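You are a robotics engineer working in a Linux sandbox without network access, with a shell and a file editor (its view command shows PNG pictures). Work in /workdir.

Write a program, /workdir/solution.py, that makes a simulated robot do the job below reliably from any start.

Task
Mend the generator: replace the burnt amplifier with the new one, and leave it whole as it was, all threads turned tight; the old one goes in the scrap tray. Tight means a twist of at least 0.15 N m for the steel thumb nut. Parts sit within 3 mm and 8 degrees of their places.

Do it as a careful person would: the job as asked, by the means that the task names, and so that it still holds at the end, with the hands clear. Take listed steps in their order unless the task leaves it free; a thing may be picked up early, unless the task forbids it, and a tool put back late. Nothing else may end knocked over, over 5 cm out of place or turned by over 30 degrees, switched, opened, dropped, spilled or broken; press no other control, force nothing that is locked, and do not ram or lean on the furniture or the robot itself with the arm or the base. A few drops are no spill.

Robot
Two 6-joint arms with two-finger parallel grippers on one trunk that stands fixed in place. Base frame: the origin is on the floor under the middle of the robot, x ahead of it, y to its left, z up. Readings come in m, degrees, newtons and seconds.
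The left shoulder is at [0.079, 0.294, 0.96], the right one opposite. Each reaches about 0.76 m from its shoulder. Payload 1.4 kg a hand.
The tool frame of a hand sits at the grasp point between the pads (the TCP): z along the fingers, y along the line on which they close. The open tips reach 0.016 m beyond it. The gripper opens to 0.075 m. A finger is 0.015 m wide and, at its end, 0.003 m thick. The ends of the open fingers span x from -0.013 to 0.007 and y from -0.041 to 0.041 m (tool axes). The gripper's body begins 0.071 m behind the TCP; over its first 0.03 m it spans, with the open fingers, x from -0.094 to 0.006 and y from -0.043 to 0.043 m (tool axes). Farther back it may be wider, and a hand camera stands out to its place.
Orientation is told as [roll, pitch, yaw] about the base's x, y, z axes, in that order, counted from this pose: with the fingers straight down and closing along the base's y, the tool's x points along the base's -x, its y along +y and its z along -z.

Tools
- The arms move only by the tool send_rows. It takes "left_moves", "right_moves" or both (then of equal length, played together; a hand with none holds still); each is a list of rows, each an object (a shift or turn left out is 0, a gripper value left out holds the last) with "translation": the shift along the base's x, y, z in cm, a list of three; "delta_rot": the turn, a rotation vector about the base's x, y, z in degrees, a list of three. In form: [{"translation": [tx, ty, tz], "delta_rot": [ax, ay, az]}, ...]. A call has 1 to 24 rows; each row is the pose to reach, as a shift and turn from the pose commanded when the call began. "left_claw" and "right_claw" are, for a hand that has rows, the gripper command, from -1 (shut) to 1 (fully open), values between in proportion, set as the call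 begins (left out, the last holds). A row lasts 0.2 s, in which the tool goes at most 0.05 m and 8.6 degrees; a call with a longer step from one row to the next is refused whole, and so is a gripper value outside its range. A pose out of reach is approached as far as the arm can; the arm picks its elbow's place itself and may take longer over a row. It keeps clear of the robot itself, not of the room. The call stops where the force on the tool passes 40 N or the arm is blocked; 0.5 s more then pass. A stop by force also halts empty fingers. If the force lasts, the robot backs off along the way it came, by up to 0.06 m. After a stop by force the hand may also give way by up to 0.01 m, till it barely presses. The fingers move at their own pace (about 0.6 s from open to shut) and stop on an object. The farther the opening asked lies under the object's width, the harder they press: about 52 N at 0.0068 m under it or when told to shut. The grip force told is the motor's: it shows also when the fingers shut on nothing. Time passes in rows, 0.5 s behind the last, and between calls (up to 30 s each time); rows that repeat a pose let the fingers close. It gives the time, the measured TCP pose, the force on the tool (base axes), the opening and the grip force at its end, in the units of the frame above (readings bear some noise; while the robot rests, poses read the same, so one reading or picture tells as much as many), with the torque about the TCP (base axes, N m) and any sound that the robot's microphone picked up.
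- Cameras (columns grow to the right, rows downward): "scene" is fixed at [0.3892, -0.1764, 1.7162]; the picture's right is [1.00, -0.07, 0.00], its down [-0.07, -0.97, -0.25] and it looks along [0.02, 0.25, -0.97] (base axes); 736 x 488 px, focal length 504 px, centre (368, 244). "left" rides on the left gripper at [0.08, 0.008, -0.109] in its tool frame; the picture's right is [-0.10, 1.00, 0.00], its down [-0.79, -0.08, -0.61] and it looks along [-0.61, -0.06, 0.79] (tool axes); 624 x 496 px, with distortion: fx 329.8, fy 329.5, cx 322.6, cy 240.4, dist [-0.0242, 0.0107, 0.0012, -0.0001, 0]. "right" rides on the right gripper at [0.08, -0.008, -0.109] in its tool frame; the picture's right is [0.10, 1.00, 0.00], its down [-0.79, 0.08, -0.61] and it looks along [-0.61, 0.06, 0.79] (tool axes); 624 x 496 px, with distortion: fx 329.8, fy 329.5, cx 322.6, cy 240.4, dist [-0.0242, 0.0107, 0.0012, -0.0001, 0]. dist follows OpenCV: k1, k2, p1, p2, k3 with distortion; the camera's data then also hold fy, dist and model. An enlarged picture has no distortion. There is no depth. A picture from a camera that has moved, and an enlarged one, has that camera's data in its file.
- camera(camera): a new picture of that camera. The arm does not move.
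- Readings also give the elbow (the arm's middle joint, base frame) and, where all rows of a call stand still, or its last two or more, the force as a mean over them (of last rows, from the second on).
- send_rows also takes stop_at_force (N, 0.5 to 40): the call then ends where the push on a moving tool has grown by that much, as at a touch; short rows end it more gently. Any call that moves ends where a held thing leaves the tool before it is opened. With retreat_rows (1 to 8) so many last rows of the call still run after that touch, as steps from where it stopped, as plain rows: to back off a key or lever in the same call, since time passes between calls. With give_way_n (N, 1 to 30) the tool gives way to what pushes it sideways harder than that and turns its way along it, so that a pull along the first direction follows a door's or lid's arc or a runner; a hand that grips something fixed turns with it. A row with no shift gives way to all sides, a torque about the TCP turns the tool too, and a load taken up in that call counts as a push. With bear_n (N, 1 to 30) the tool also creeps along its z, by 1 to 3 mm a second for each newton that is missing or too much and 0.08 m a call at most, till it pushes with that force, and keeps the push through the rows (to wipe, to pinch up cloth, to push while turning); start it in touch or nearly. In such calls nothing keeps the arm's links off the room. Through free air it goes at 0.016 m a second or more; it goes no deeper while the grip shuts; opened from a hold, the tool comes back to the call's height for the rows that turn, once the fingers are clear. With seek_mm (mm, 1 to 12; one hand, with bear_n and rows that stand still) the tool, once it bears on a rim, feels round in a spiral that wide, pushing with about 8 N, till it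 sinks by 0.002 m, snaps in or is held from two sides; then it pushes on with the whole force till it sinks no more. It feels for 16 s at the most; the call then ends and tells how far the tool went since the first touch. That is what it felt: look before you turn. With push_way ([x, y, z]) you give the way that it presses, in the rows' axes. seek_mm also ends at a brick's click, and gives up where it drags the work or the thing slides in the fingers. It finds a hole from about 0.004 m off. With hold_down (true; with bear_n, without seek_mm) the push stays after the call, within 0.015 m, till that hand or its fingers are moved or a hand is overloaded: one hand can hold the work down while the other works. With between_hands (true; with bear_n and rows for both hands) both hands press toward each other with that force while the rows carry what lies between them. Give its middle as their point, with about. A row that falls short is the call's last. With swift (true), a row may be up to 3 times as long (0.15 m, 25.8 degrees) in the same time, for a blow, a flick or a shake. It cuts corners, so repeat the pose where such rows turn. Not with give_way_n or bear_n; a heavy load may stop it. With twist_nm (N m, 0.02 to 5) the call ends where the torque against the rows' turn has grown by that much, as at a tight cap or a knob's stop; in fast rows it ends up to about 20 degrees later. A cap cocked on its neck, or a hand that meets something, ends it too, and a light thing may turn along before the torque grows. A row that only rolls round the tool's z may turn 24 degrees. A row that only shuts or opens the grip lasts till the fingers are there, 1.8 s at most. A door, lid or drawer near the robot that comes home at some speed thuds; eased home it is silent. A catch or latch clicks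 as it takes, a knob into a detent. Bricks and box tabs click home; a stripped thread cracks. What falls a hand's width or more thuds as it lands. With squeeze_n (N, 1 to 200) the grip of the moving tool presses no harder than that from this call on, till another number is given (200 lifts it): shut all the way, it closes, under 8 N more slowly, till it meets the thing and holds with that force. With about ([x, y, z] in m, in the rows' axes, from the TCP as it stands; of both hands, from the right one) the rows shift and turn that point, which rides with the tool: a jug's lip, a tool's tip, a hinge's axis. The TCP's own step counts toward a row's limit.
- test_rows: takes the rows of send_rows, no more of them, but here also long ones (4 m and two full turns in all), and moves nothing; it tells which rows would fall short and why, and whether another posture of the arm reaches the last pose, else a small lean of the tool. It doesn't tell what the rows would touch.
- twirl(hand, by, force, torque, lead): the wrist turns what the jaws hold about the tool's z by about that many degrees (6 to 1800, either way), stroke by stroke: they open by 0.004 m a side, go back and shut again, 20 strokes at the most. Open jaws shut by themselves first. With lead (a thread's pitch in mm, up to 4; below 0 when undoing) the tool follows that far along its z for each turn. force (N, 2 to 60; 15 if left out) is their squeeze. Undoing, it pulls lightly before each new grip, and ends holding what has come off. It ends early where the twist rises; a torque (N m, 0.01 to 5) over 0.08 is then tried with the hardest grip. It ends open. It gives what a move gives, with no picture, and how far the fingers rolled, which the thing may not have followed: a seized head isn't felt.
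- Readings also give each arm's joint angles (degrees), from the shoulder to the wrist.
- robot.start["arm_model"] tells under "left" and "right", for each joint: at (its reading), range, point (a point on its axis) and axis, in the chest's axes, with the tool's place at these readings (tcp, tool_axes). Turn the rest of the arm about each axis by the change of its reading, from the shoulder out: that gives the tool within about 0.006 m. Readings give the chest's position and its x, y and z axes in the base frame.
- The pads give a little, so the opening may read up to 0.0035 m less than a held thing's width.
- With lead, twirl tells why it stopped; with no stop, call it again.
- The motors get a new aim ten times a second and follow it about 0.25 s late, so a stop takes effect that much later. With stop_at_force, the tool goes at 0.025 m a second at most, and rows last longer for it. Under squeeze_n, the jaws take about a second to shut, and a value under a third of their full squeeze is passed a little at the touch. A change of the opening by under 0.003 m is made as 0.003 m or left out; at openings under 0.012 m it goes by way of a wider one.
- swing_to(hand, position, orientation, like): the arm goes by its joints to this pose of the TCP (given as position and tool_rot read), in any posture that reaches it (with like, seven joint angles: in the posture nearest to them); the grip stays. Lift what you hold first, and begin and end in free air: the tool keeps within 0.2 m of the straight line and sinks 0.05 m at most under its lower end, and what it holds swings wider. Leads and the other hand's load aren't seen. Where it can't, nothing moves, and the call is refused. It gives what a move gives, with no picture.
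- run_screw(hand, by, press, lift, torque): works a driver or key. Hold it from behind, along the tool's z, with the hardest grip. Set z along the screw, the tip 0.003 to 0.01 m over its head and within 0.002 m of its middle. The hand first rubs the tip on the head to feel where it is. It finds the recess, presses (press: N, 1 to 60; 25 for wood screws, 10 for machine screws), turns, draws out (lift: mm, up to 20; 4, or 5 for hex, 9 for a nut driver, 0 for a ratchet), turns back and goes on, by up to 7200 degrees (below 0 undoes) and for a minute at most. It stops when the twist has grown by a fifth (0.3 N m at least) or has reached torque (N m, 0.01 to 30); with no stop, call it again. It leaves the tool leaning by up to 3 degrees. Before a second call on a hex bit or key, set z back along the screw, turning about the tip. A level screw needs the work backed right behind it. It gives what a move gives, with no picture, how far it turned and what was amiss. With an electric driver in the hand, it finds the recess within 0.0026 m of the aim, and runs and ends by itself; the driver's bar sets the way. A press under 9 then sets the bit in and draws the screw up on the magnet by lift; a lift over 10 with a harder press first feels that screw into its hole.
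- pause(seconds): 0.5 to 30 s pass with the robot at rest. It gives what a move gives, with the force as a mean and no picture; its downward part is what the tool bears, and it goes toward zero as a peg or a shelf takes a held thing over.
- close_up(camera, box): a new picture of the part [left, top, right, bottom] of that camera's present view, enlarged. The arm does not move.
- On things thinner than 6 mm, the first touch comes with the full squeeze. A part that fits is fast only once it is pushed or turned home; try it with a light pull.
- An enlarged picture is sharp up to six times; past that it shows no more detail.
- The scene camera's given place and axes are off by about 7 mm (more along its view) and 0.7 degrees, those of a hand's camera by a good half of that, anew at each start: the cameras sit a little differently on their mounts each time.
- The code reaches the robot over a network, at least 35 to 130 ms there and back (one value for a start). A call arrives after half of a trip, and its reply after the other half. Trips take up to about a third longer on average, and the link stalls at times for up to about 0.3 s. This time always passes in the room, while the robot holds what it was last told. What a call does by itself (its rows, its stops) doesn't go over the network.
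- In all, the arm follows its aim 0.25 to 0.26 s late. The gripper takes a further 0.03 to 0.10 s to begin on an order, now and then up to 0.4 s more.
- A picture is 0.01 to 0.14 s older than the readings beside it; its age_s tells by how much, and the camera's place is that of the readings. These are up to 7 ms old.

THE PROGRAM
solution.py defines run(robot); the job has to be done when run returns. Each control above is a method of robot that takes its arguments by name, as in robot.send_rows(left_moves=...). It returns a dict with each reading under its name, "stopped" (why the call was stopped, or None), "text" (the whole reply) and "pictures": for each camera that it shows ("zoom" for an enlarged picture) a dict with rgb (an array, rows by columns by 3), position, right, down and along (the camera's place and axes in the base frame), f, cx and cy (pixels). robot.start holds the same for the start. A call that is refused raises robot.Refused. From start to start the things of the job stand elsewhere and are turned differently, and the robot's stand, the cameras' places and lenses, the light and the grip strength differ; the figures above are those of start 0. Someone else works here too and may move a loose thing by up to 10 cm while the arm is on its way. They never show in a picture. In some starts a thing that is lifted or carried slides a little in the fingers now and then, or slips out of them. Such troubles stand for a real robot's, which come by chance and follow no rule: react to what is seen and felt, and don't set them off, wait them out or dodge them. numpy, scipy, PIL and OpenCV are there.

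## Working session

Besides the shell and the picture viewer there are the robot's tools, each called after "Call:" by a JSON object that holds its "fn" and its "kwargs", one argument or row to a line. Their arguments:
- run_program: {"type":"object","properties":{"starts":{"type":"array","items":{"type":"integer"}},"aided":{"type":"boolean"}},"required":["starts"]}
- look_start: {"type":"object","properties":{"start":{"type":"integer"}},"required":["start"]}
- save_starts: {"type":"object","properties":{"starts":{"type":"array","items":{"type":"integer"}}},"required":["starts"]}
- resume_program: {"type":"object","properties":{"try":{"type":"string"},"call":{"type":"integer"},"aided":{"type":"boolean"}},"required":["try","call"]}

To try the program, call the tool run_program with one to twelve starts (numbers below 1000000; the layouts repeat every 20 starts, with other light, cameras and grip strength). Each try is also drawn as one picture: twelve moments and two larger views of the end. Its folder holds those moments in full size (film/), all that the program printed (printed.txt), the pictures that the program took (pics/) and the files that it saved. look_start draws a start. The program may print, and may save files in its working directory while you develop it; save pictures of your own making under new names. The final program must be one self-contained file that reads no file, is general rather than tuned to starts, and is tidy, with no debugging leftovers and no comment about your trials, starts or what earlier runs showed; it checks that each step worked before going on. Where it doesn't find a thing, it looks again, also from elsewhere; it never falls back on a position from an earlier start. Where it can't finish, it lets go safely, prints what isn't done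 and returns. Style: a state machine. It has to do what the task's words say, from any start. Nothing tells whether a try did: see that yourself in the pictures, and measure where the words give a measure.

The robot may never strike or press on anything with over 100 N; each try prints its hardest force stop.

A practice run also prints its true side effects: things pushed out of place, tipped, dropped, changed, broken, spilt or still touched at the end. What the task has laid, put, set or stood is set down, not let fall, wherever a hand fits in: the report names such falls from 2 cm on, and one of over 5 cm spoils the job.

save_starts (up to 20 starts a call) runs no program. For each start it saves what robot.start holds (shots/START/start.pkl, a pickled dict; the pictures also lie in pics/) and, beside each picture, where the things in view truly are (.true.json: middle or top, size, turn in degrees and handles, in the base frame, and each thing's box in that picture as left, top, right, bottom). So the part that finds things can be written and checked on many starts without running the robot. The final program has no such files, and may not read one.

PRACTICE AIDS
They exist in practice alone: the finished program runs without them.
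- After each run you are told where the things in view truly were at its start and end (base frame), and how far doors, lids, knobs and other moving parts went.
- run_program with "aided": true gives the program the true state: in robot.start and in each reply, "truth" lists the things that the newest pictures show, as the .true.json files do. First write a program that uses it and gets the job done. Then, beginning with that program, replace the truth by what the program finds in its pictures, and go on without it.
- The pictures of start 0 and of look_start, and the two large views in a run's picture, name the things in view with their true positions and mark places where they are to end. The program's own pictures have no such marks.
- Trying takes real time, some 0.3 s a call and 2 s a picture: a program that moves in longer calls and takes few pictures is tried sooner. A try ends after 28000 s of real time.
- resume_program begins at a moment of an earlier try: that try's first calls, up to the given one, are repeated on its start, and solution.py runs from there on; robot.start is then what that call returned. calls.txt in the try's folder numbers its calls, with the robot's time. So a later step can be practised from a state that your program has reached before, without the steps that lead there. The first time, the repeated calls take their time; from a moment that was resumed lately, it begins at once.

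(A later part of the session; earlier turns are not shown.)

```bash
cd /workdir && cat src/g_hands.py
```

```text
# ------------------------------------------------------------------------------------ skills

class Hands:
    """What the arms do with things. Each skill checks its outcome and raises Trouble if it failed."""

    TIGHT = 0.27                # N m
    WEIGHT = 13.0               # N, of the generator
    MOST_STROKES = 24
    SQUEEZE = 28                # N: the pads slip on a nut before the whole generator turns
    TRIALS = [(0, 0), (0, 0), (0, -1), (0, 1), (0, 0), (1, 0), (-1, 0), (0, 0)]     # aims, in units of the play
    SLIDE = 0.7                 # a part that the soft arm presses down slides outwards by about this

    def __init__(self, bench):
        self.bench, self.planner = bench, Planner(bench)

    # ---- taking and laying

    def approach(self, arm, thing, grasp):
        """Brings the open fingers round a thing, looking once more on the way and at the end."""
        bench, likeness = self.bench, thing.kind.likeness if lean_of(grasp) < 12 else 0.25

        def look():
            if thing.fitted or thing is bench.generator:
                bench.sight(arm)
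            elif bench.measure(partial(bench.view, arm), thing, thing.pose, 1 + 2 * thing.fallen) < likeness:
                raise Trouble(f"the {thing.name} has been moved")
            return bench.pose_of(thing) @ grasp

        arm.travel(raised(bench.pose_of(thing) @ grasp, 24), True, thing.kind.opening)
        goal = look()
        if length((goal - arm.pose)[:2, 3]) > 20:
            raise Trouble(f"the {thing.name} has been moved")
        if length((goal - arm.pose)[:2, 3]) > 3:
            arm.settle(raised(goal, 22), 2)
        arm.settle(goal, 1.5)
        goal = look()
        miss = length((goal - arm.pose)[:3, 3])
        if miss > 6:
            raise Trouble(f"the fingers did not get round the {thing.name}")
        if miss > 2:
            arm.settle(goal, 1.5)

    def shut_on(self, arm, thing, hold, squeeze=200):
        grip = invert(hold)
        grip[::2, 3] = (invert(arm.pose) @ self.bench.pose_of(thing))[::2, 3]
        arm.grip(0, squeeze)
        if not thing.kind.fills(arm.opening):
            arm.grip(thing.kind.opening)
            raise Trouble(f"the fingers missed the {thing.name}")
        arm.held, thing.grip = thing, grip

    def let_go(self, arm):
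        thing, arm.held = arm.held, None
        thing.grip = None
        arm.grip(thing.kind.opening)

    def check_hold(self, arm):
        if not arm.holding:
            raise Trouble(f"the {arm.held.name} slipped out of the fingers")

    def take(self, thing, onward=None):
        """Picks a thing up, or pulls it out of its seat; gives the arm that holds it."""
        arm = self.planner.taking(thing, self.bench.arms, onward)[0]
        self.bench.employ(arm)
        if not thing.fitted and not thing.fallen:
            self.bench.inspect(arm, thing)
        _, hold, grasp = self.planner.taking(thing, [arm], onward)
        self.approach(arm, thing, grasp)
        self.shut_on(arm, thing, hold)
        if thing.fitted:
            self.pull_out(arm)
        return arm

    def pull_out(self, arm):
        thing, start = arm.held, arm.pose
        if thing.kind.snaps:
            arm.ease(start, 5, -12)
        if arm.pose[2, 3] < start[2, 3] + thing.kind.entry + 5:
            arm.ease(raised(start, thing.kind.entry + 10), 3, -1)
        self.check_hold(arm)
        if arm.pose[2, 3] < start[2, 3] + thing.kind.entry:
            raise Trouble(f"the {thing.name} does not come off")
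        thing.fitted, thing.rise = False, 0.0

    def lay(self, arm, place):
        """Sets the held thing down gently."""
        thing = arm.held
        arm.travel(raised(place, 14 + 14 * (thing is self.bench.burnt)) @ invert(thing.grip))
        self.check_hold(arm)
        self.bench.regard(arm)
        goal = place @ invert(thing.grip)
        arm.ease(goal, 4, 2)
        self.check_hold(arm)
        if arm.pose[2, 3] > goal[2, 3] + 7:
            self.bench.bare &= ~self.bench.footprint(place, thing.kind.size)
            raise Trouble(f"something is in the way of the {thing.name}")
        thing.pose = on_mat(arm.pose @ thing.grip)
        self.let_go(arm)
        arm.go(raised(goal, 30), 15)

    def park(self, arm, onward=None):
        self.lay(arm, self.planner.parking(arm, arm.held, invert(arm.held.grip), onward))

    def fetch(self, thing, goals, seated):
        """Gets a thing into a hand that can set it at one of the goals, if need be by way of the
        mat; gives the arm and that goal."""
        planner, holds = self.planner, grasps(thing.kind)[0]
        onward = {arm: planner.setting(arm, thing, holds, goals, seated).min(1) for arm in self.bench.arms}
        best = min(onward, key=lambda arm: onward[arm].min() + 8 * (arm is not self.bench.working))
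        if onward[best].min() >= planner.NEVER:
            raise Trouble(f"no hand reaches the place for the {thing.name}")
        by_relay = np.min(list(onward.values())) + planner.RELAY
        for _ in range(3):
            arm = self.take(thing, {arm: np.minimum(costs, by_relay) for arm, costs in onward.items()})
            costs = planner.setting(arm, thing, invert(thing.grip)[None], goals, seated)[0]
            if costs.min() < onward[best].min() + planner.RELAY + 10:
                return arm, goals[0][costs.argmin()]
            self.park(arm, (best, holds[[onward[best].argmin()]]))
        raise Trouble(f"the {thing.name} cannot be held as needed")

    # ---- fitting

    def insert(self, thing):
        """Fetches a part and slides it onto its studs or into its sockets; gives the arm, which still holds it."""
        bench, kind = self.bench, thing.kind
        arm, seat = self.fetch(thing, self.planner.seats(thing), seated=True)
        seat = invert(bench.generator.pose) @ seat

        def hand_at(height, offset=(0, 0)):
            return bench.generator.pose @ frame((*offset, height)) @ seat @ invert(thing.grip)

        def part_at(hand):
            return (invert(bench.generator.pose) @ hand @ thing.grip)[:3, 3] - thing.seat

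        def look():
            if thing is not bench.cover:
                bench.sight(arm)

        def line_up(aim, dip):
            """Hovers where the dip takes the part to the aim; gives where it will land."""
            for _ in range(4):
                arm.ease(moved(hand_at(kind.entry, aim), 3.5 * dip / dip[2]))
                look()
                now, later = part_at(arm.pose), part_at(moved(arm.pose, dip))
                landing = (now + (now[2] - kind.entry) / (now[2] - later[2]) * (later - now))[:2]
                if length(landing - aim) < 0.7 * kind.play and 0.5 < now[2] - kind.entry < 7:
                    break
            return landing

        arm.travel(hand_at(kind.entry + 10), calm=True)
        outwards = arm.bearing(arm.pose[:3, 3]) - yaw_of(bench.generator.pose)
        slide = self.SLIDE * turn(outwards * UP)[:2, 0]
        for trial, spot in enumerate(kind.play * np.array(self.TRIALS)):
            self.check_hold(arm)
            look()
            bench.regard(arm)
            dip = arm.shoulder_stroke()
            landing = line_up(spot - slide, dip)
            arm.heard.clear()
            arm.send(moved(arm.command, np.outer((.5, 1, 1.5, 1.5, 2, 2.5, 2.5), dip)))
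            arm.ease(hand_at(kind.entry - kind.lead - 3, spot), 2, min(kind.push, 5))
            self.check_hold(arm)
            look()
            place = part_at(arm.pose)
            sunk = kind.entry - place[2] + 0.1 * trial > kind.lead
            if sunk and length(place[:2]) < 4 and self.push_home(arm, hand_at(kind.rest)):
                return arm
            slide += np.clip(place[:2] - landing - slide, -2, 2) / 2
            arm.ease(hand_at(kind.entry + 8), 4, -1)
        raise Trouble(f"the {thing.name} does not go in")

    def push_home(self, arm, goal):
        """Pushes the held part down, a push fit harder and harder; tells whether it went home."""
        thing = arm.held
        thing.fitted, thing.rise = True, thing.kind.rest
        for more in (0, 6, 12):
            arm.ease(goal, 4, thing.kind.push + more)
            self.check_hold(arm)
            if "snap" in arm.heard or not thing.kind.snaps:
                break
        else:
            thing.fitted = False
        arm.ease(arm.pose, 8, 0)
        return thing.fitted

    def leave(self, arm):
        """Lets go of a part in the generator and sees that it is at home."""
        thing = arm.held
        self.let_go(arm)
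        arm.go(raised(arm.pose, 30), 15)
        self.bench.sight(arm)
        offset = self.bench.offset_of(arm, thing)
        if offset is None or length(offset[:3]) > 2:
            raise Trouble(f"the {thing.name} is not at home")

    def fit_part(self, thing):
        self.leave(self.insert(thing))

    # ---- the nuts

    def over(self, nut, yaw):
        return hand_down(carry(self.bench.pose_of(nut), [NUT.hold])[0] + UP, yaw)

    def regrip(self, arm, nut, yaw, squeeze):
        """Opens, turns the hand back to the start of a stroke, and shuts on the nut again."""
        arm.held = nut.grip = None
        start = self.over(nut, yaw)
        by = (arm.posture(start)[0][5] - arm.joints[5]) * np.sign(arm.axes[5, 2])
        rows = list(arm.aim(arm.rolling(raised(self.over(nut, yaw - by), 5), by, 22)))
        arm.send([arm.command] * 3 + rows + arm.ending(arm.aim(start), True), NUT.opening, swift=True, squeeze_n=200)
        self.bench.sight(arm)
        if length((self.over(nut, yaw) - arm.pose)[:3, 3]) > 2.2:
            arm.settle(self.over(nut, yaw), 1.8)
        self.shut_on(arm, nut, hand_down(NUT.hold), squeeze)

    def stroke(self, arm, nut, by, step, force, **stop):
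        """Turns a nut by the wrist, bearing on it with a force; tells whether the twist ended that."""
        wrist = arm.joints[5]
        poses = arm.rolling(self.over(nut, yaw_of(arm.pose)), by, step, by / 360 * THREAD_PITCH)
        stopped = arm.send(list(arm.aim(poses[[*range(len(poses)), -1]], force)), swift=True, **stop)
        self.check_hold(arm)
        turned = np.sign(by) * abs(arm.joints[5] - wrist)
        nut.rise = float(np.clip(nut.rise + turned / 360 * THREAD_PITCH, 0, THREAD_LENGTH))
        return stopped

    def come_to(self, nut, side):
        """Takes hold of a nut at one end of the wrist's sweep; gives the arm and both ends."""
        bench = self.bench
        arm = bench.nearest_arm(bench.generator.pose)
        bench.employ(arm)
        ends = self.planner.stroke_range(arm, self.over(nut, 0)[:3, 3])
        self.approach(arm, nut, invert(bench.pose_of(nut)) @ self.over(nut, ends[side]))
        self.shut_on(arm, nut, hand_down(NUT.hold), self.SQUEEZE)
        return arm, *ends

    def unscrew(self, nut):
        """Turns a nut off its stud, pulling lightly so that it comes free at the end of the thread."""
        arm, low, high = self.come_to(nut, 0)
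        for _ in range(self.MOST_STROKES):
            height = arm.pose[2, 3]
            if nut.rise < THREAD_LENGTH - 1.5:
                self.stroke(arm, nut, high - low, 22, 0)
            elif self.stroke(arm, nut, high - low, 18, -4, twist_nm=0.15) or nut.rise == THREAD_LENGTH:
                arm.ease(self.over(nut, yaw_of(arm.pose)), 3, -4)
            if arm.pose[2, 3] > height + 4:
                self.pull_out(arm)
                arm.grip(0)
                return arm
            self.regrip(arm, nut, low, self.SQUEEZE)
        raise Trouble(f"the {nut.name} does not come off")

    def screw_down(self, nut):
        """Turns a nut that sits on its stud until it is tight."""
        arm, low, high = self.come_to(nut, 1)
        for _ in range(self.MOST_STROKES):
            if nut.rise > 1.5:
                self.stroke(arm, nut, low - high, 22, 4 * (nut.rise > THREAD_LENGTH - 1))
            elif self.stroke(arm, nut, low - high, 18, 1, twist_nm=0.1):
                nut.rise = 0.0
                self.regrip(arm, nut, (low + high) / 2 + 45, 200)
                if self.stroke(arm, nut, -90, 3, 1, twist_nm=self.TIGHT) and self.resists(arm, nut):
                    return self.leave(arm)
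            self.regrip(arm, nut, high, self.SQUEEZE)
        raise Trouble(f"the {nut.name} does not get tight")

    def resists(self, arm, nut):
        """Whether a nut stands a twist well above the least that counts as tight."""
        return self.stroke(arm, nut, -12, 2, 1, twist_nm=0.75 * self.TIGHT)

    # ---- the generator as a whole

    def shift_generator(self, goal):
        """Skims the closed generator over the mat by its speaker; what it falls short by is added to the next aim."""
        bench, generator, aim = self.bench, self.bench.generator, goal
        for within in (8, 8, 12, 16, 20):
            miss = gap(goal, generator.pose)
            if length(miss[:2]) < within and abs(miss[5]) < within / 2:
                return
            arm, hold, grasp = self.planner.taking(generator, [bench.nearest_arm(generator.pose)])
            bench.employ(arm)
            self.approach(arm, generator, grasp)
            self.shut_on(arm, generator, hold)
            if generator.home is None:
                generator.home = generator.pose
            arm.ease(raised(arm.pose, 8), 4, -self.WEIGHT)
            end = aim @ invert(generator.grip)
            end = frame(arm.ease(raised(end, 8), 6, -self.WEIGHT) * (1, 1, 0)) @ end
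            arm.ease(raised(end, -4), 3, -self.WEIGHT)
            arm.ease(arm.pose, 4, 0)
            self.check_hold(arm)
            self.release_generator(arm)
            aim = moved(aim, np.clip(gap(goal, generator.pose), -10, 10))
        raise Trouble("the generator does not get to its place")

    def release_generator(self, arm):
        generator = self.bench.generator
        generator.pose = on_mat(arm.pose @ generator.grip)
        self.let_go(arm)
        arm.go(raised(arm.pose, 40), 15)
        self.bench.sight(arm, disturbed=True)

    # ---- after trouble

    def free(self, arm):
        """Empties a hand, and notes where a thing that slipped out of it has to be looked for."""
        bench, thing = self.bench, arm.held
        if thing is bench.generator:
            self.release_generator(arm)
        elif arm.holding and not thing.fitted:
            self.park(arm)
        else:
            slipped = not arm.holding
            thing.pose = on_mat(arm.pose @ thing.grip)
            thing.fallen = not thing.fitted
            self.let_go(arm)
            if slipped and thing.fitted and thing is not bench.cover:
                arm.go(raised(arm.pose, 30), 15)
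                bench.sight(arm)
                thing.fitted = bench.offset_of(arm, thing) is not None
                thing.fallen = not thing.fitted

    def rescue(self, thing):
        """Finds a thing that fell and stands it in a clear place, by quarter turns if it has toppled."""
        bench, planner = self.bench, self.planner
        for round_ in range(7):
            bench.seek(thing)
            upright = not thing.kind.tilt and lean_of(thing.pose) < 20 and thing.pose[2, 3] < 7
            clear = round_ > 0 or planner.elbow_room(thing, thing.pose) > 12
            if upright and clear or thing is bench.burnt and bench.in_tray(thing):
                thing.pose, thing.fallen, thing.attitude = on_mat(thing.pose), False, None
                return
            try:
                planner.taking(thing, bench.arms)
            except Trouble:
                thing.attitude = thing.kind.crosswise or thing.kind
            if thing.kind.tilt:
                holds = grasps(thing.kind)[0]
                onward = np.where(tips_over(thing.kind, holds), 2 * (42 - lean_of(holds)), 3 * planner.RELAY)
                arm = self.take(thing, dict.fromkeys(bench.arms, onward))
                self.lay(arm, planner.tipping(arm, thing))
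            else:
                self.park(self.take(thing))
            bench.sightings.clear()
        raise Trouble(f"the {thing.name} does not stand up")
```

Call:
{"fn": "run_program", "kwargs": {
  "starts": [78,79,80,81,82,83,84,85,86,87,88,89],
  "aided": true
}}

```text
start 78: the program ran to its end; ended at 1946 s after 833 calls; force stops 0; side effects: none; picture: runs/037_start78/film.png
truly, at the start (base frame, m): generator cover middle [0.407, 0.088, 0.79], turned -45.0 degrees; amplifier middle [0.506, 0.14, 0.756], turned -153.0 degrees; steel thumb nut middle [0.385, 0.149, 0.792], turned -45.0 degrees; steel thumb nut middle [0.467, 0.067, 0.792], turned -45.0 degrees; ribbed knob middle [0.366, 0.09, 0.794], turned -45.0 degrees; ribbed knob middle [0.408, 0.047, 0.794], turned -45.0 degrees; scrap tray top [0.615, -0.064, 0.75], turned 135.0 degrees; generator case middle [0.407, 0.088, 0.771], turned -45.0 degrees; repair work board middle [0.421, 0.103, 0.747], turned -45.0 degrees; generator leaflet middle [0.661, 0.303, 0.873], turned -48.0 degrees; scrap tray middle [0.615, -0.064, 0.758], turned -45.0 degrees; folded club t-shirt middle [0.232, 0.567, 0.771], turned -44.0 degrees
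truly, at the end (base frame, m): generator cover middle [0.406, 0.085, 0.79], turned -48.0 degrees; steel thumb nut middle [0.388, 0.146, 0.792], turned 130.0 degrees; steel thumb nut middle [0.465, 0.06, 0.792], turned -32.0 degrees; ribbed knob middle [0.365, 0.088, 0.794], turned -111.0 degrees; ribbed knob middle [0.405, 0.043, 0.794], turned -83.0 degrees; burnt amplifier middle [0.616, -0.066, 0.76], turned -164.0 degrees; scrap tray top [0.615, -0.064, 0.75], turned 135.0 degrees; folded club t-shirt middle [0.232, 0.567, 0.771], turned -44.0 degrees; folded club t-shirt middle [0.235, 0.576, 0.75], turned -46.0 degrees
The generator is mended.

start 79: the program ran to its end; ended at 2430 s after 913 calls; force stops 0; side effects: none; picture: runs/037_start79/film.png
truly, at the start (base frame, m): generator cover middle [0.407, 0.088, 0.79], turned -45.0 degrees; amplifier middle [0.266, 0.081, 0.756], turned 150.0 degrees; steel thumb nut middle [0.385, 0.149, 0.792], turned -45.0 degrees; steel thumb nut middle [0.467, 0.067, 0.792], turned -45.0 degrees; ribbed knob middle [0.366, 0.09, 0.794], turned -45.0 degrees; ribbed knob middle [0.408, 0.047, 0.794], turned -45.0 degrees; scrap tray top [0.615, -0.064, 0.75], turned 135.0 degrees; generator case middle [0.407, 0.088, 0.771], turned -45.0 degrees; repair work board middle [0.421, 0.103, 0.747], turned -45.0 degrees; generator leaflet middle [0.626, 0.329, 0.873], turned -54.0 degrees; scrap tray middle [0.615, -0.064, 0.758], turned -45.0 degrees; folded club t-shirt middle [0.232, 0.567, 0.771], turned -44.0 degrees; folded club t-shirt middle [0.235, 0.576, 0.75], turned -46.0 degrees
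truly, at the end (base frame, m): generator cover middle [0.413, 0.091, 0.79], turned -47.0 degrees; steel thumb nut middle [0.393, 0.152, 0.792], turned -95.0 degrees; steel thumb nut middle [0.383, 0.199, 0.753], turned 6.0 degrees; ribbed knob middle [0.303, 0.174, 0.757], turned 39.0 degrees; ribbed knob middle [0.371, 0.094, 0.794], turned 100.0 degrees; burnt amplifier middle [0.604, -0.071, 0.76], turned 15.0 degrees; scrap tray top [0.615, -0.064, 0.75], turned 135.0 degrees; folded club t-shirt middle [0.231, 0.567, 0.771], turned -44.0 degrees; folded club t-shirt middle [0.234, 0.576, 0.75], turned -46.0 degrees
gave up volume knob
gave up right nut
The generator is mended.

start 80: the program ran to its end; ended at 867 s after 363 calls; force stops 0; side effects: tg case is still touched; picture: runs/037_start80/film.png
truly, at the start (base frame, m): generator cover middle [0.407, 0.088, 0.79], turned -45.0 degrees; amplifier middle [0.575, 0.026, 0.756], turned -145.0 degrees; steel thumb nut middle [0.385, 0.149, 0.792], turned -45.0 degrees; steel thumb nut middle [0.467, 0.067, 0.792], turned -45.0 degrees; ribbed knob middle [0.366, 0.09, 0.794], turned -45.0 degrees; ribbed knob middle [0.408, 0.047, 0.794], turned -45.0 degrees; scrap tray top [0.557, -0.109, 0.75], turned -154.0 degrees; generator case middle [0.407, 0.088, 0.771], turned -45.0 degrees; repair work board middle [0.421, 0.103, 0.747], turned -45.0 degrees; scrap tray middle [0.557, -0.109, 0.758], turned 26.0 degrees; generator leaflet middle [0.643, 0.302, 0.873], turned -52.0 degrees
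truly, at the end (base frame, m): generator cover middle [0.359, 0.28, 0.754], turned -164.0 degrees; amplifier middle [0.575, 0.026, 0.756], turned -145.0 degrees; steel thumb nut middle [0.261, 0.185, 0.753], turned 6.0 degrees; steel thumb nut middle [0.47, 0.042, 0.753], turned 84.0 degrees; ribbed knob middle [0.339, 0.011, 0.754], turned -78.0 degrees; ribbed knob middle [0.472, 0.151, 0.754], turned -14.0 degrees; burnt amplifier middle [0.392, 0.079, 0.768], turned -44.0 degrees; scrap tray top [0.557, -0.109, 0.75], turned -154.0 degrees; repair work board middle [0.421, 0.102, 0.747], turned -45.0 degrees; generator case middle [0.367, 0.112, 0.771], turned -44.0 degrees; folded club t-shirt middle [0.232, 0.567, 0.771], turned -44.0 degrees; scrap tray middle [0.557, -0.109, 0.758], turned 26.0 degrees; folded club t-shirt middle [0.235, 0.576, 0.75], turned -46.0 degrees; generator leaflet middle [0.643, 0.302, 0.873], turned -52.0 degrees
halted in SCRAP_AMPLIFIER

start 81: the program ran to its end; ended at 1619 s after 714 calls; force stops 0; side effects: none; picture: runs/037_start81/film.png
truly, at the start (base frame, m): generator cover middle [0.371, 0.124, 0.79], turned -45.0 degrees; amplifier middle [0.327, 0.243, 0.756], turned -16.0 degrees; steel thumb nut middle [0.35, 0.185, 0.792], turned -45.0 degrees; steel thumb nut middle [0.432, 0.103, 0.792], turned -45.0 degrees; ribbed knob middle [0.33, 0.125, 0.794], turned -45.0 degrees; ribbed knob middle [0.373, 0.083, 0.794], turned -45.0 degrees; scrap tray top [0.54, 0.059, 0.75], turned -150.0 degrees; generator case middle [0.371, 0.124, 0.771], turned -45.0 degrees; repair work board middle [0.385, 0.138, 0.747], turned -45.0 degrees; generator leaflet middle [0.53, 0.404, 0.873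], turned -40.0 degrees; scrap tray middle [0.54, 0.059, 0.758], turned 30.0 degrees; folded club t-shirt middle [0.196, 0.602, 0.771], turned -44.0 degrees; folded club t-shirt middle [0.199, 0.612, 0.75], turned -46.0 degrees
truly, at the end (base frame, m): generator cover middle [0.371, 0.123, 0.79], turned -45.0 degrees; steel thumb nut middle [0.349, 0.183, 0.792], turned 135.0 degrees; steel thumb nut middle [0.431, 0.102, 0.792], turned 127.0 degrees; ribbed knob middle [0.33, 0.124, 0.794], turned -57.0 degrees; ribbed knob middle [0.372, 0.082, 0.794], turned -42.0 degrees; burnt amplifier middle [0.54, 0.064, 0.76], turned 90.0 degrees; scrap tray top [0.54, 0.059, 0.75], turned -150.0 degrees; folded club t-shirt middle [0.196, 0.602, 0.771], turned -44.0 degrees; folded club t-shirt middle [0.199, 0.612, 0.75], turned -46.0 degrees; generator leaflet middle [0.534, 0.408, 0.873], turned -41.0 degrees; generator case middle [0.371, 0.123, 0.771], turned -45.0 degrees; repair work board middle [0.385, 0.138, 0.747], turned -45.0 degrees
The generator is mended.

start 82: the program ran to its end; ended at 2273 s after 537 calls; force stops 0; side effects: none; picture: runs/037_start82/film.png
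truly, at the start (base frame, m): generator cover middle [0.336, 0.088, 0.79], turned -45.0 degrees; amplifier middle [0.431, -0.111, 0.756], turned 12.0 degrees; steel thumb nut middle [0.315, 0.149, 0.792], turned -45.0 degrees; steel thumb nut middle [0.397, 0.067, 0.792], turned -45.0 degrees; ribbed knob middle [0.295, 0.09, 0.794], turned -45.0 degrees; ribbed knob middle [0.337, 0.047, 0.794], turned -45.0 degrees; scrap tray top [0.488, 0.024, 0.75], turned 19.0 degrees; generator case middle [0.336, 0.088, 0.771], turned -45.0 degrees; repair work board middle [0.35, 0.103, 0.747], turned -45.0 degrees; scrap tray middle [0.488, 0.024, 0.758], turned -161.0 degrees; generator leaflet middle [0.487, 0.379, 0.873], turned -43.0 degrees
truly, at the end (base frame, m): generator cover middle [0.286, 0.239, 0.754], turned 13.0 degrees; amplifier middle [0.431, -0.111, 0.756], turned 12.0 degrees; steel thumb nut middle [0.449, 0.113, 0.753], turned 62.0 degrees; steel thumb nut middle [0.353, -0.048, 0.753], turned -5.0 degrees; ribbed knob middle [0.401, 0.16, 0.754], turned -45.0 degrees; ribbed knob middle [0.305, -0.009, 0.754], turned -34.0 degrees; burnt amplifier middle [0.263, 0.335, 0.759], turned -137.0 degrees; scrap tray top [0.488, 0.024, 0.75], turned 19.0 degrees; generator leaflet middle [0.487, 0.379, 0.873], turned -43.0 degrees; repair work board middle [0.35, 0.103, 0.747], turned -45.0 degrees; folded club t-shirt middle [0.161, 0.567, 0.771], turned -44.0 degrees; generator case middle [0.335, 0.086, 0.771], turned -47.0 degrees; folded club t-shirt middle [0.164, 0.576, 0.75], turned -46.0 degrees; scrap tray middle [0.488, 0.024, 0.758], turned -161.0 degrees
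halted in SCRAP_AMPLIFIER

start 83: the program ran to its end; ended at 1014 s after 332 calls; force stops 0; side effects: tg case was pushed out of place; picture: runs/037_start83/film.png
truly, at the start (base frame, m): generator cover middle [0.477, 0.159, 0.79], turned -45.0 degrees; amplifier middle [0.472, 0.028, 0.756], turned 95.0 degrees; steel thumb nut middle [0.456, 0.22, 0.792], turned -45.0 degrees; steel thumb nut middle [0.538, 0.138, 0.792], turned -45.0 degrees; ribbed knob middle [0.436, 0.161, 0.794], turned -45.0 degrees; ribbed knob middle [0.479, 0.118, 0.794], turned -45.0 degrees; scrap tray top [0.686, 0.007, 0.75], turned 135.0 degrees; generator case middle [0.477, 0.159, 0.771], turned -45.0 degrees; repair work board middle [0.491, 0.173, 0.747], turned -45.0 degrees; generator leaflet middle [0.704, 0.376, 0.873], turned -40.0 degrees; folded club t-shirt middle [0.302, 0.638, 0.771], turned -44.0 degrees
truly, at the end (base frame, m): generator cover middle [0.525, 0.262, 0.754], turned -46.0 degrees; amplifier middle [0.521, 0.016, 0.756], turned 95.0 degrees; steel thumb nut middle [0.338, 0.305, 0.753], turned 24.0 degrees; steel thumb nut middle [0.407, 0.32, 0.753], turned 27.0 degrees; ribbed knob middle [0.515, 0.085, 0.754], turned -104.0 degrees; burnt amplifier middle [0.667, 0.019, 0.76], turned -15.0 degrees; scrap tray top [0.684, 0.009, 0.75], turned 136.0 degrees; repair work board middle [0.491, 0.173, 0.747], turned -45.0 degrees; generator case middle [0.432, 0.181, 0.771], turned -35.0 degrees; scrap tray middle [0.684, 0.009, 0.758], turned -44.0 degrees; generator leaflet middle [0.704, 0.376, 0.873], turned -40.0 degrees
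halted in FIT_AMPLIFIER

start 84: the program ran to its end; ended at 1575 s after 395 calls; force stops 0; side effects: tg case was pushed out of place; picture: runs/037_start84/film.png
truly, at the start (base frame, m): generator cover middle [0.477, 0.159, 0.79], turned -45.0 degrees; amplifier middle [0.482, 0.032, 0.756], turned 95.0 degrees; steel thumb nut middle [0.456, 0.22, 0.792], turned -45.0 degrees; steel thumb nut middle [0.538, 0.138, 0.792], turned -45.0 degrees; ribbed knob middle [0.436, 0.161, 0.794], turned -45.0 degrees; ribbed knob middle [0.479, 0.118, 0.794], turned -45.0 degrees; scrap tray top [0.611, 0.1, 0.75], turned -137.0 degrees; generator case middle [0.477, 0.159, 0.771], turned -45.0 degrees; repair work board middle [0.491, 0.173, 0.747], turned -45.0 degrees; scrap tray middle [0.611, 0.1, 0.758], turned 43.0 degrees; folded club t-shirt middle [0.302, 0.638, 0.771], turned -44.0 degrees; folded club t-shirt middle [0.305, 0.647, 0.75], turned -46.0 degrees; generator leaflet middle [0.714, 0.346, 0.873], turned -45.0 degrees
truly, at the end (base frame, m): generator cover middle [0.361, 0.41, 0.754], turned -17.0 degrees; amplifier middle [0.482, 0.032, 0.756], turned 95.0 degrees; steel thumb nut middle [0.516, 0.288, 0.753], turned 22.0 degrees; steel thumb nut middle [0.547, 0.175, 0.753], turned -73.0 degrees; ribbed knob middle [0.459, 0.283, 0.754], turned -139.0 degrees; ribbed knob middle [0.501, 0.222, 0.754], turned 16.0 degrees; burnt amplifier middle [0.338, 0.244, 0.759], turned -16.0 degrees; scrap tray top [0.611, 0.1, 0.75], turned -137.0 degrees; generator case middle [0.408, 0.175, 0.771], turned -45.0 degrees; repair work board middle [0.491, 0.173, 0.747], turned -45.0 degrees; scrap tray middle [0.611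, 0.1, 0.758], turned 43.0 degrees; generator leaflet middle [0.724, 0.354, 0.873], turned -48.0 degrees
halted in SCRAP_AMPLIFIER

start 85: the program ran to its end; ended at 1703 s after 495 calls; force stops 0; side effects: tg case was pushed out of place; picture: runs/037_start85/film.png
truly, at the start (base frame, m): generator cover middle [0.407, 0.018, 0.79], turned -45.0 degrees; amplifier middle [0.464, -0.147, 0.756], turned -36.0 degrees; steel thumb nut middle [0.385, 0.078, 0.792], turned -45.0 degrees; steel thumb nut middle [0.467, -0.004, 0.792], turned -45.0 degrees; ribbed knob middle [0.366, 0.019, 0.794], turned -45.0 degrees; ribbed knob middle [0.408, -0.023, 0.794], turned -45.0 degrees; scrap tray top [0.615, -0.134, 0.75], turned 135.0 degrees; generator case middle [0.407, 0.018, 0.771], turned -45.0 degrees; repair work board middle [0.421, 0.032, 0.747], turned -45.0 degrees; generator leaflet middle [0.619, 0.282, 0.873], turned -41.0 degrees; scrap tray middle [0.615, -0.134, 0.758], turned -45.0 degrees; folded club t-shirt middle [0.232, 0.496, 0.771], turned -44.0 degrees; folded club t-shirt middle [0.235, 0.506, 0.75], turned -46.0 degrees
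truly, at the end (base frame, m): generator cover middle [0.272, 0.186, 0.754], turned 45.0 degrees; amplifier middle [0.425, 0.0, 0.756], turned -138.0 degrees; steel thumb nut middle [0.405, 0.182, 0.753], turned 51.0 degrees; steel thumb nut middle [0.46, 0.117, 0.753], turned 24.0 degrees; ribbed knob middle [0.279, -0.001, 0.754], turned 42.0 degrees; ribbed knob middle [0.331, -0.025, 0.754], turned -44.0 degrees; burnt amplifier middle [0.605, -0.143, 0.76], turned -165.0 degrees; scrap tray top [0.615, -0.134, 0.75], turned 135.0 degrees; repair work board middle [0.421, 0.032, 0.747], turned -45.0 degrees; generator case middle [0.367, 0.072, 0.771], turned -45.0 degrees; folded club t-shirt middle [0.232, 0.496, 0.771], turned -44.0 degrees; folded club t-shirt middle [0.235, 0.506, 0.75], turned -46.0 degrees; scrap tray middle [0.615, -0.134, 0.758], turned -45.0 degrees; generator leaflet middle [0.759, 0.126, 0.873], turned -47.0 degrees
halted in FIT_AMPLIFIER

start 86: the program ran to its end; ended at 1505 s after 791 calls; force stops 0; side effects: tg knob1 on the floor; tg case was pushed out of place; tg burnt was dropped, not set down; picture: runs/037_start86/film.png
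truly, at the start (base frame, m): generator cover middle [0.477, 0.018, 0.79], turned -45.0 degrees; amplifier middle [0.474, -0.141, 0.756], turned -130.0 degrees; steel thumb nut middle [0.456, 0.078, 0.792], turned -45.0 degrees; steel thumb nut middle [0.538, -0.004, 0.792], turned -45.0 degrees; ribbed knob middle [0.436, 0.019, 0.794], turned -45.0 degrees; ribbed knob middle [0.479, -0.023, 0.794], turned -45.0 degrees; scrap tray top [0.615, -0.181, 0.75], turned -94.0 degrees; generator case middle [0.477, 0.018, 0.771], turned -45.0 degrees; repair work board middle [0.491, 0.032, 0.747], turned -45.0 degrees; scrap tray middle [0.615, -0.181, 0.758], turned 86.0 degrees; generator leaflet middle [0.614, 0.296, 0.873], turned -44.0 degrees; folded club t-shirt middle [0.302, 0.496, 0.771], turned -44.0 degrees; folded club t-shirt middle [0.305, 0.506, 0.75], turned -46.0 degrees
truly, at the end (base frame, m): generator cover middle [0.399, 0.233, 0.754], turned -45.0 degrees; amplifier middle [0.474, -0.141, 0.756], turned -130.0 degrees; steel thumb nut middle [0.473, 0.145, 0.753], turned 41.0 degrees; ribbed knob middle [0.259, -0.098, 0.008], turned 173.0 degrees; ribbed knob middle [0.457, -0.01, 0.754], turned 75.0 degrees; burnt amplifier middle [0.512, 0.055, 0.756], turned -37.0 degrees; scrap tray top [0.615, -0.181, 0.75], turned -94.0 degrees; repair work board middle [0.491, 0.032, 0.747], turned -45.0 degrees; generator case middle [0.376, 0.081, 0.771], turned -45.0 degrees; scrap tray middle [0.615, -0.181, 0.758], turned 86.0 degrees; generator leaflet middle [0.793, 0.093, 0.873], turned -45.0 degrees
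gave up pitch knob
halted in SCRAP_AMPLIFIER

start 87: the program ran to its end; ended at 2378 s after 842 calls; force stops 0; side effects: none; picture: runs/037_start87/film.png
truly, at the start (base frame, m): generator cover middle [0.371, 0.194, 0.79], turned -45.0 degrees; amplifier middle [0.523, 0.108, 0.756], turned 36.0 degrees; steel thumb nut middle [0.35, 0.255, 0.792], turned -45.0 degrees; steel thumb nut middle [0.432, 0.173, 0.792], turned -45.0 degrees; ribbed knob middle [0.33, 0.196, 0.794], turned -45.0 degrees; ribbed knob middle [0.373, 0.153, 0.794], turned -45.0 degrees; scrap tray top [0.58, 0.042, 0.75], turned 135.0 degrees; generator case middle [0.371, 0.194, 0.771], turned -45.0 degrees; repair work board middle [0.385, 0.209, 0.747], turned -45.0 degrees; scrap tray middle [0.58, 0.042, 0.758], turned -45.0 degrees; generator leaflet middle [0.617, 0.428, 0.873], turned -48.0 degrees; folded club t-shirt middle [0.196, 0.673, 0.771], turned -44.0 degrees; folded club t-shirt middle [0.199, 0.682, 0.75], turned -46.0 degrees
truly, at the end (base frame, m): generator cover middle [0.371, 0.195, 0.79], turned -45.0 degrees; steel thumb nut middle [0.35, 0.256, 0.792], turned -101.0 degrees; steel thumb nut middle [0.432, 0.174, 0.792], turned -16.0 degrees; ribbed knob middle [0.33, 0.196, 0.794], turned -21.0 degrees; ribbed knob middle [0.373, 0.154, 0.794], turned -90.0 degrees; burnt amplifier middle [0.568, 0.054, 0.76], turned 169.0 degrees; scrap tray top [0.581, 0.041, 0.75], turned 135.0 degrees; folded club t-shirt middle [0.196, 0.673, 0.771], turned -44.0 degrees; generator case middle [0.371, 0.195, 0.771], turned -45.0 degrees; repair work board middle [0.385, 0.209, 0.747], turned -45.0 degrees
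The generator is mended.

start 88: the program ran to its end; ended at 2047 s after 486 calls; force stops 0; side effects: tg burnt was dropped, not set down; picture: runs/037_start88/film.png
truly, at the start (base frame, m): generator cover middle [0.442, 0.194, 0.79], turned -45.0 degrees; amplifier middle [0.533, -0.035, 0.756], turned 170.0 degrees; steel thumb nut middle [0.421, 0.255, 0.792], turned -45.0 degrees; steel thumb nut middle [0.503, 0.173, 0.792], turned -45.0 degrees; ribbed knob middle [0.401, 0.196, 0.794], turned -45.0 degrees; ribbed knob middle [0.443, 0.153, 0.794], turned -45.0 degrees; scrap tray top [0.603, 0.053, 0.75], turned -13.0 degrees; generator case middle [0.442, 0.194, 0.771], turned -45.0 degrees; repair work board middle [0.456, 0.209, 0.747], turned -45.0 degrees; generator leaflet middle [0.632, 0.443, 0.873], turned -47.0 degrees; scrap tray middle [0.603, 0.053, 0.758], turned 167.0 degrees; folded club t-shirt middle [0.267, 0.673, 0.771], turned -44.0 degrees; folded club t-shirt middle [0.27, 0.682, 0.75], turned -46.0 degrees
truly, at the end (base frame, m): generator cover middle [0.261, 0.274, 0.754], turned -46.0 degrees; amplifier middle [0.533, -0.035, 0.756], turned 170.0 degrees; steel thumb nut middle [0.461, 0.358, 0.753], turned 51.0 degrees; steel thumb nut middle [0.518, 0.231, 0.753], turned 52.0 degrees; ribbed knob middle [0.455, 0.271, 0.754], turned -43.0 degrees; ribbed knob middle [0.44, 0.072, 0.754], turned -15.0 degrees; burnt amplifier middle [0.399, 0.331, 0.756], turned 90.0 degrees; scrap tray top [0.603, 0.053, 0.75], turned -13.0 degrees; generator case middle [0.404, 0.193, 0.771], turned -52.0 degrees; repair work board middle [0.456, 0.209, 0.747], turned -45.0 degrees; scrap tray middle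 [0.603, 0.053, 0.758], turned 167.0 degrees; generator leaflet middle [0.636, 0.445, 0.873], turned -48.0 degrees
halted in SCRAP_AMPLIFIER

start 89: the program ran to its end; ended at 2555 s after 855 calls; force stops 0; side effects: none; picture: runs/037_start89/film.png
truly, at the start (base frame, m): generator cover middle [0.371, 0.053, 0.79], turned -45.0 degrees; amplifier middle [0.526, 0.048, 0.756], turned 97.0 degrees; steel thumb nut middle [0.35, 0.114, 0.792], turned -45.0 degrees; steel thumb nut middle [0.432, 0.032, 0.792], turned -45.0 degrees; ribbed knob middle [0.33, 0.054, 0.794], turned -45.0 degrees; ribbed knob middle [0.373, 0.012, 0.794], turned -45.0 degrees; scrap tray top [0.44, -0.181, 0.75], turned 19.0 degrees; generator case middle [0.371, 0.053, 0.771], turned -45.0 degrees; repair work board middle [0.385, 0.067, 0.747], turned -45.0 degrees; scrap tray middle [0.44, -0.181, 0.758], turned -161.0 degrees; generator leaflet middle [0.602, 0.287, 0.873], turned -44.0 degrees
truly, at the end (base frame, m): generator cover middle [0.371, 0.052, 0.79], turned -46.0 degrees; steel thumb nut middle [0.351, 0.113, 0.792], turned -145.0 degrees; steel thumb nut middle [0.432, 0.03, 0.792], turned 38.0 degrees; ribbed knob middle [0.33, 0.054, 0.794], turned -27.0 degrees; ribbed knob middle [0.361, -0.029, 0.754], turned -15.0 degrees; burnt amplifier middle [0.441, -0.191, 0.76], turned 139.0 degrees; scrap tray top [0.436, -0.183, 0.75], turned 19.0 degrees; folded club t-shirt middle [0.196, 0.532, 0.771], turned -44.0 degrees; folded club t-shirt middle [0.199, 0.541, 0.75], turned -46.0 degrees; scrap tray middle [0.436, -0.183, 0.758], turned -161.0 degrees; generator leaflet middle [0.602, 0.287, 0.873], turned -44.0 degrees
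gave up volume knob
The generator is mended.
```

```bash
cd /workdir && cat dev/drops.py && python3 dev/drops.py 037 . 200 | head -330 | cut -c1-200
```

```text
import re,sys,glob
# one line per drop: what was seen, done and what went wrong
pat=sys.argv[2] if len(sys.argv)>2 else '.'
for d in sorted(glob.glob(f'/workdir/runs/{sys.argv[1]}*')):
    out=None
    def flush():
        if out and re.search(pat,out): print(out[:int(sys.argv[3]) if len(sys.argv)>3 else 260])
    for l in open(d+'/log.txt'):
        m=re.match(r'#(\d+)\s+\d+s\s*(.*)',l)
        if not m: continue
        n,t=m.groups()
        if t.startswith('rescue ') and (out is None or t[7:] not in out[:32]):
            flush(); out=f'{d[-3:].strip("t")} #{n} {t[7:].replace("amplifier","amp") if 0 else t[7:]}:'; first=True; cs=[]
        if out is None:
            if t.startswith('PRINT Trouble') and 'injected' not in t and re.search(pat,'other'): print(d[-3:].strip("t"),'#'+n,'other',t[17:130])
            continue
        if t.startswith('recognise'): cs.append(float(re.search(r'c=(\S+)',t)[1]))
        if t.startswith('SPOT'):
            g=re.match(r'SPOT .*? (\d+) True (\d+) \[(.*?)\] l(\d+) TRUTH (.*)',t)
            if g:
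                v=[round(float(x)) for x in g[3].split()]; T=eval(g[5]); near=[x for x in T if abs(x[0][0]-v[0])+abs(x[0][1]-v[1])<40]
                out+=f' <{g[2]}{"+"+g[4] if int(g[4])>9 else ""}{"/"+str(near[0][2]) if near else "/FALSE"} {max(cs):.2f}'.replace(' 0.',' .')+(f'@{v[0]},{v[1]},{v[2]}' if first else '')+'>'; first=False
            else: out+=' x' if ' 160 ' in t else ' X'
            cs=[]
        if t.startswith('tipping'): out+=' '+t.split()[1]
        if t.startswith('PRINT Trouble'): out+=' !'+'_'.join(t.split(': ')[1].replace('the ','').split()[-4:]).rstrip('.')[:22]
        if t.startswith(('RESCUED','GIVEN')): out+=' '+t.split()[0]; flush(); out=None
    flush()
78 #42 pitch knob: <90/90 .80@3,-24,40> tip0 <90/90 .97> tip77 !right_arm_stopped <0/0 .99> <0/0 .99> RESCUED
78 #119 volume knob: <0/0 .98@48,-34,38> <0/0 .97> RESCUED
78 #262 cover: <0+26/26 .84@-94,-4,33> <0/0 1.00> RESCUED
78 #296 burnt amplifier: <0/0 .94@-25,67,-4> <0/0 .89> RESCUED
78 #367 new amplifier: <90/95 .70@106,101,0> <90/95 .64> tip77 !way_of_new_amplifier <90+53/FALSE .52> <90/95 .48> tip77 <0/0 .82> RESCUED
78 #492 left nut: <90/90 .89@-98,-44,2> tip0 <90/90 .77> tip77 <0/0 .98> RESCUED
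78 #633 right nut: <0/0 .96@120,-70,1> RESCUED
79 #67 volume knob: <0+47/FALSE .96@177,-11,21> x x <90/88 .88> <90/88 .94> !get_at_volume_knob <90/88 .92> !get_at_volume_knob <90/88 .93> !get_at_volume_knob <90/88 .93> !get_at_volume_knob GIVEN
79 #163 left nut: <180/180 .97@-65,71,-1> tip84 !way_of_left_nut <180/180 .86> tip84 <90/90 .77> tip0 <90/90 .93> tip77 <0/0 .99> RESCUED
79 #301 cover: <0+31/30 .86@15,69,26> <0/0 .99> RESCUED
79 #334 burnt amplifier: <0/4 .77@32,-6,10> <0/0 .80> RESCUED
79 #394 new amplifier: <0+60/FALSE .52@-14,17,34> !get_round_new_amplifie x x x X <0+51/FALSE .54> <0+48/180 .53> <180+10/180 .54> tip0 <180+10/180 .60> tip77 <90/95 .61> tip0 <90/95 .62> tip0 <90/95 
79 #722 right nut: <0/0 .72@-56,73,1> !nut_has_been_moved <0/0 .94> !nut_has_been_moved <0/0 .93> !nut_has_been_moved <0/0 .95> !nut_has_been_moved GIVEN
79 #769 pitch knob: <90/88 .97@-76,-124,0> <90/88 .88> tip0 <90/90 .88> tip0 <90/90 .89> tip0 <90/90 .88> !get_at_pitch_knob <90/90 .88> !get_at_pitch_knob <90/90 .88> !get_at_pitch_knob <90/90 .88> t
80 #67 pitch knob: x x x <90/90 .99@-126,-22,2> <90/90 .86> tip77 <0/0 1.00> RESCUED
80 #251 cover: <0+32/32 .86@-52,64,28> <0/0 .98> RESCUED
80 #286 burnt amplifier: <0/0 .78@44,-4,9> !get_round_burnt_amplif <0/0 .95> !get_round_burnt_amplif <0/0 .93> !get_round_burnt_amplif <0/0 .91> !get_round_burnt_amplif <0/0 .98> !get_round_burnt_ampl
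81 #38 pitch knob: <0/0 .94@-31,-52,38> <0/0 .97> RESCUED
81 #64 volume knob: <0/0 .98@41,-47,38> <0/0 .95> RESCUED
81 #133 left nut: <180/180 .85@-22,46,40> tip84 <90/90 .84> tip0 <90/90 .92> tip77 <0/0 1.00> RESCUED
81 #240 right nut: <0/0 .95@55,42,39> <0/0 .91> RESCUED
81 #268 cover: <0+22/22 .90@-114,38,29> <0/0 .99> RESCUED
81 #297 burnt amplifier: <0/0 .79@-1,16,7> !get_round_burnt_amplif <0/6 .74> <0/0 .93> RESCUED
81 #335 other 'lay the burnt amplifier in the scrap tray': the burnt amplifier has been moved.
81 #389 new amplifier: <180+20/156 .65@-15,-8,14> tip84 <90/95 .70> tip77 <0/0 .86> RESCUED
82 #49 volume knob: <90/90 .94@53,-135,1> tip77 <0/0 1.00> RESCUED
82 #199 burnt amplifier: <0+58/FALSE .53@54,38,21> !get_at_burnt_amplifier <180+32/148 .66> <180+31/148 .55> tip77 <90+12/95 .60> tip0 <90/95 .51> tip0 <90/95 .61> !get_round_burnt_amplif <90/95 .57> 
83 #190 cover: <0/1 .94@4,-3,51> <0/0 .97> RESCUED
83 #219 burnt amplifier: <0/1 .71@34,20,11> <0/0 .93> RESCUED
83 #280 new amplifier: <0+57/180 .62@169,-58,9> !get_at_new_amplifier <0+59/180 .64> !get_at_new_amplifier <180+48/FALSE .55> !amplifier_has_been_mov <0+57/180 .60> !get_at_new_amplifier <0+55/180 .57
84 #50 pitch knob: <180/180 .91@-36,8,40> tip84 <180+72/90 .98> tip84 <90/90 .89> tip77 <180/180 1.00> tip84 <90/90 .88> tip77 <0/0 1.00> RESCUED
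84 #265 burnt amplifier: <90/95 .70@-97,-4,-4> !get_at_burnt_amplifier <90+47/FALSE .58> <0+44/FALSE .62> !amplifier_has_been_mov x x <0+48/FALSE .65> !get_at_burnt_amplifier x <90+53/FALSE .57> !get_
85 #53 pitch knob: <0/0 .99@-9,-114,-1> RESCUED
85 #117 left nut: <180/180 .74@-47,82,1> tip84 <90/90 .80> tip0 <90/90 .73> tip77 <0/0 .80> RESCUED
85 #257 cover: <0+26/26 .86@-83,-1,36> <0/0 .99> RESCUED
85 #291 burnt amplifier: <180/180 .59@114,68,11> !get_round_burnt_amplif <180/180 .61> tip84 <90/95 .64> tip77 <0/0 .76> RESCUED
85 #403 new amplifier: x <0+63/FALSE .56@-63,36,14> !get_at_new_amplifier <90+54/FALSE .56> !get_at_new_amplifier <0+62/FALSE .50> !get_round_new_amplifie <90+45/FALSE .51> x <0+37/FALSE .51> !fingers
86 #55 pitch knob: x x x X X <180+28/FALSE .72@270,0,-2> x x x <0+38/FALSE .83> x x x X X X X <90/FALSE .70> x x x X X X X X <180+40/FALSE .83> x x x X <90/FALSE .72> x x x !nowhere_to_be_seen x x x <
86 #623 right nut: <180/180 .93@6,69,-1> tip77 <90/90 .75> !get_round_right_nut x <90/90 .85> tip77 <0/0 .83> RESCUED
86 #707 burnt amplifier: <180+52/FALSE .71@126,32,30> !amplifier_has_been_mov <180/180 .63> !get_round_burnt_amplif <0+40/180 .64> !get_round_burnt_amplif <0+50/180 .66> !get_round_burnt_amplif x x <1
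87 #39 pitch knob: <90/90 .87@-49,-38,43> tip77 <180/180 .95> tip84 !left_arm_stopped <180/180 .99> tip84 <90/90 .93> tip70 <0/0 .99> RESCUED
87 #166 left nut: <0/0 .96@-29,84,0> <0/0 .99> RESCUED
87 #243 right nut: <0/0 .76@86,64,2> <0/0 .91> <0/0 .98> RESCUED
87 #298 burnt amplifier: <180/180 .56@135,78,3> <180/180 .65> tip84 <180+52/FALSE .63> <180+53/FALSE .51> !get_at_burnt_amplifier x <0/FALSE .78> !get_round_burnt_amplif <180+49/FALSE .53> !get_at_bur
87 #496 new amplifier: <0/0 .82@172,46,-1> <0/0 .86> RESCUED
87 #555 cover: <0+34/34 .88@-85,53,29> <0+33/34 .96> <0/0 1.00> RESCUED
87 #812 volume knob: <0/0 .99@29,-91,-4> RESCUED
88 #113 left nut: <180/180 .84@-56,-19,40> tip84 !way_of_left_nut <180/180 .87> tip84 !way_of_left_nut <180/180 .87> tip84 !way_of_left_nut <180/180 .90> tip84 <90/90 .86> tip0 <90/90 .86> tip77 <0/0 
88 #304 burnt amplifier: x x <0+56/FALSE .48@57,34,16> !fingers_missed_burnt_a x x x X <90+52/FALSE .59> x <0+60/FALSE .58> !amplifier_has_been_mov x x <0+56/FALSE .55> !get_round_burnt_amplif <0+59/F
89 #38 pitch knob: <0/0 .99@-18,48,38> <0/0 .99> RESCUED
89 #167 right nut: <180/180 .97@93,-39,0> !get_round_right_nut <180/180 .97> tip77 x <90/90 .86> tip0 <90/90 .89> tip77 <0/0 .97> RESCUED
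89 #250 cover: <0+17/17 1.00@-55,-7,47> <0/0 .99> RESCUED
89 #284 burnt amplifier: <180/180 .55@101,-49,6> <180+54/FALSE .52> !amplifier_has_been_mov <0+36/FALSE .54> <0+58/FALSE .49> !amplifier_has_been_mov <90+63/FALSE .60> !amplifier_has_been_mov x <180/1
89 #490 new amplifier: <90+52/FALSE .63@47,38,26> !amplifier_has_been_mov <90+34/56 .71> tip84 <0/0 .67> RESCUED
89 #600 left nut: <0/0 .97@-53,83,0> RESCUED
89 #814 volume knob: <0+47/FALSE .96@137,-26,21> <0/0 .95> !knob_has_been_moved <0/0 .92> !knob_has_been_moved <0/0 .95> !knob_has_been_moved <0/0 .90> !knob_has_been_moved GIVEN
```

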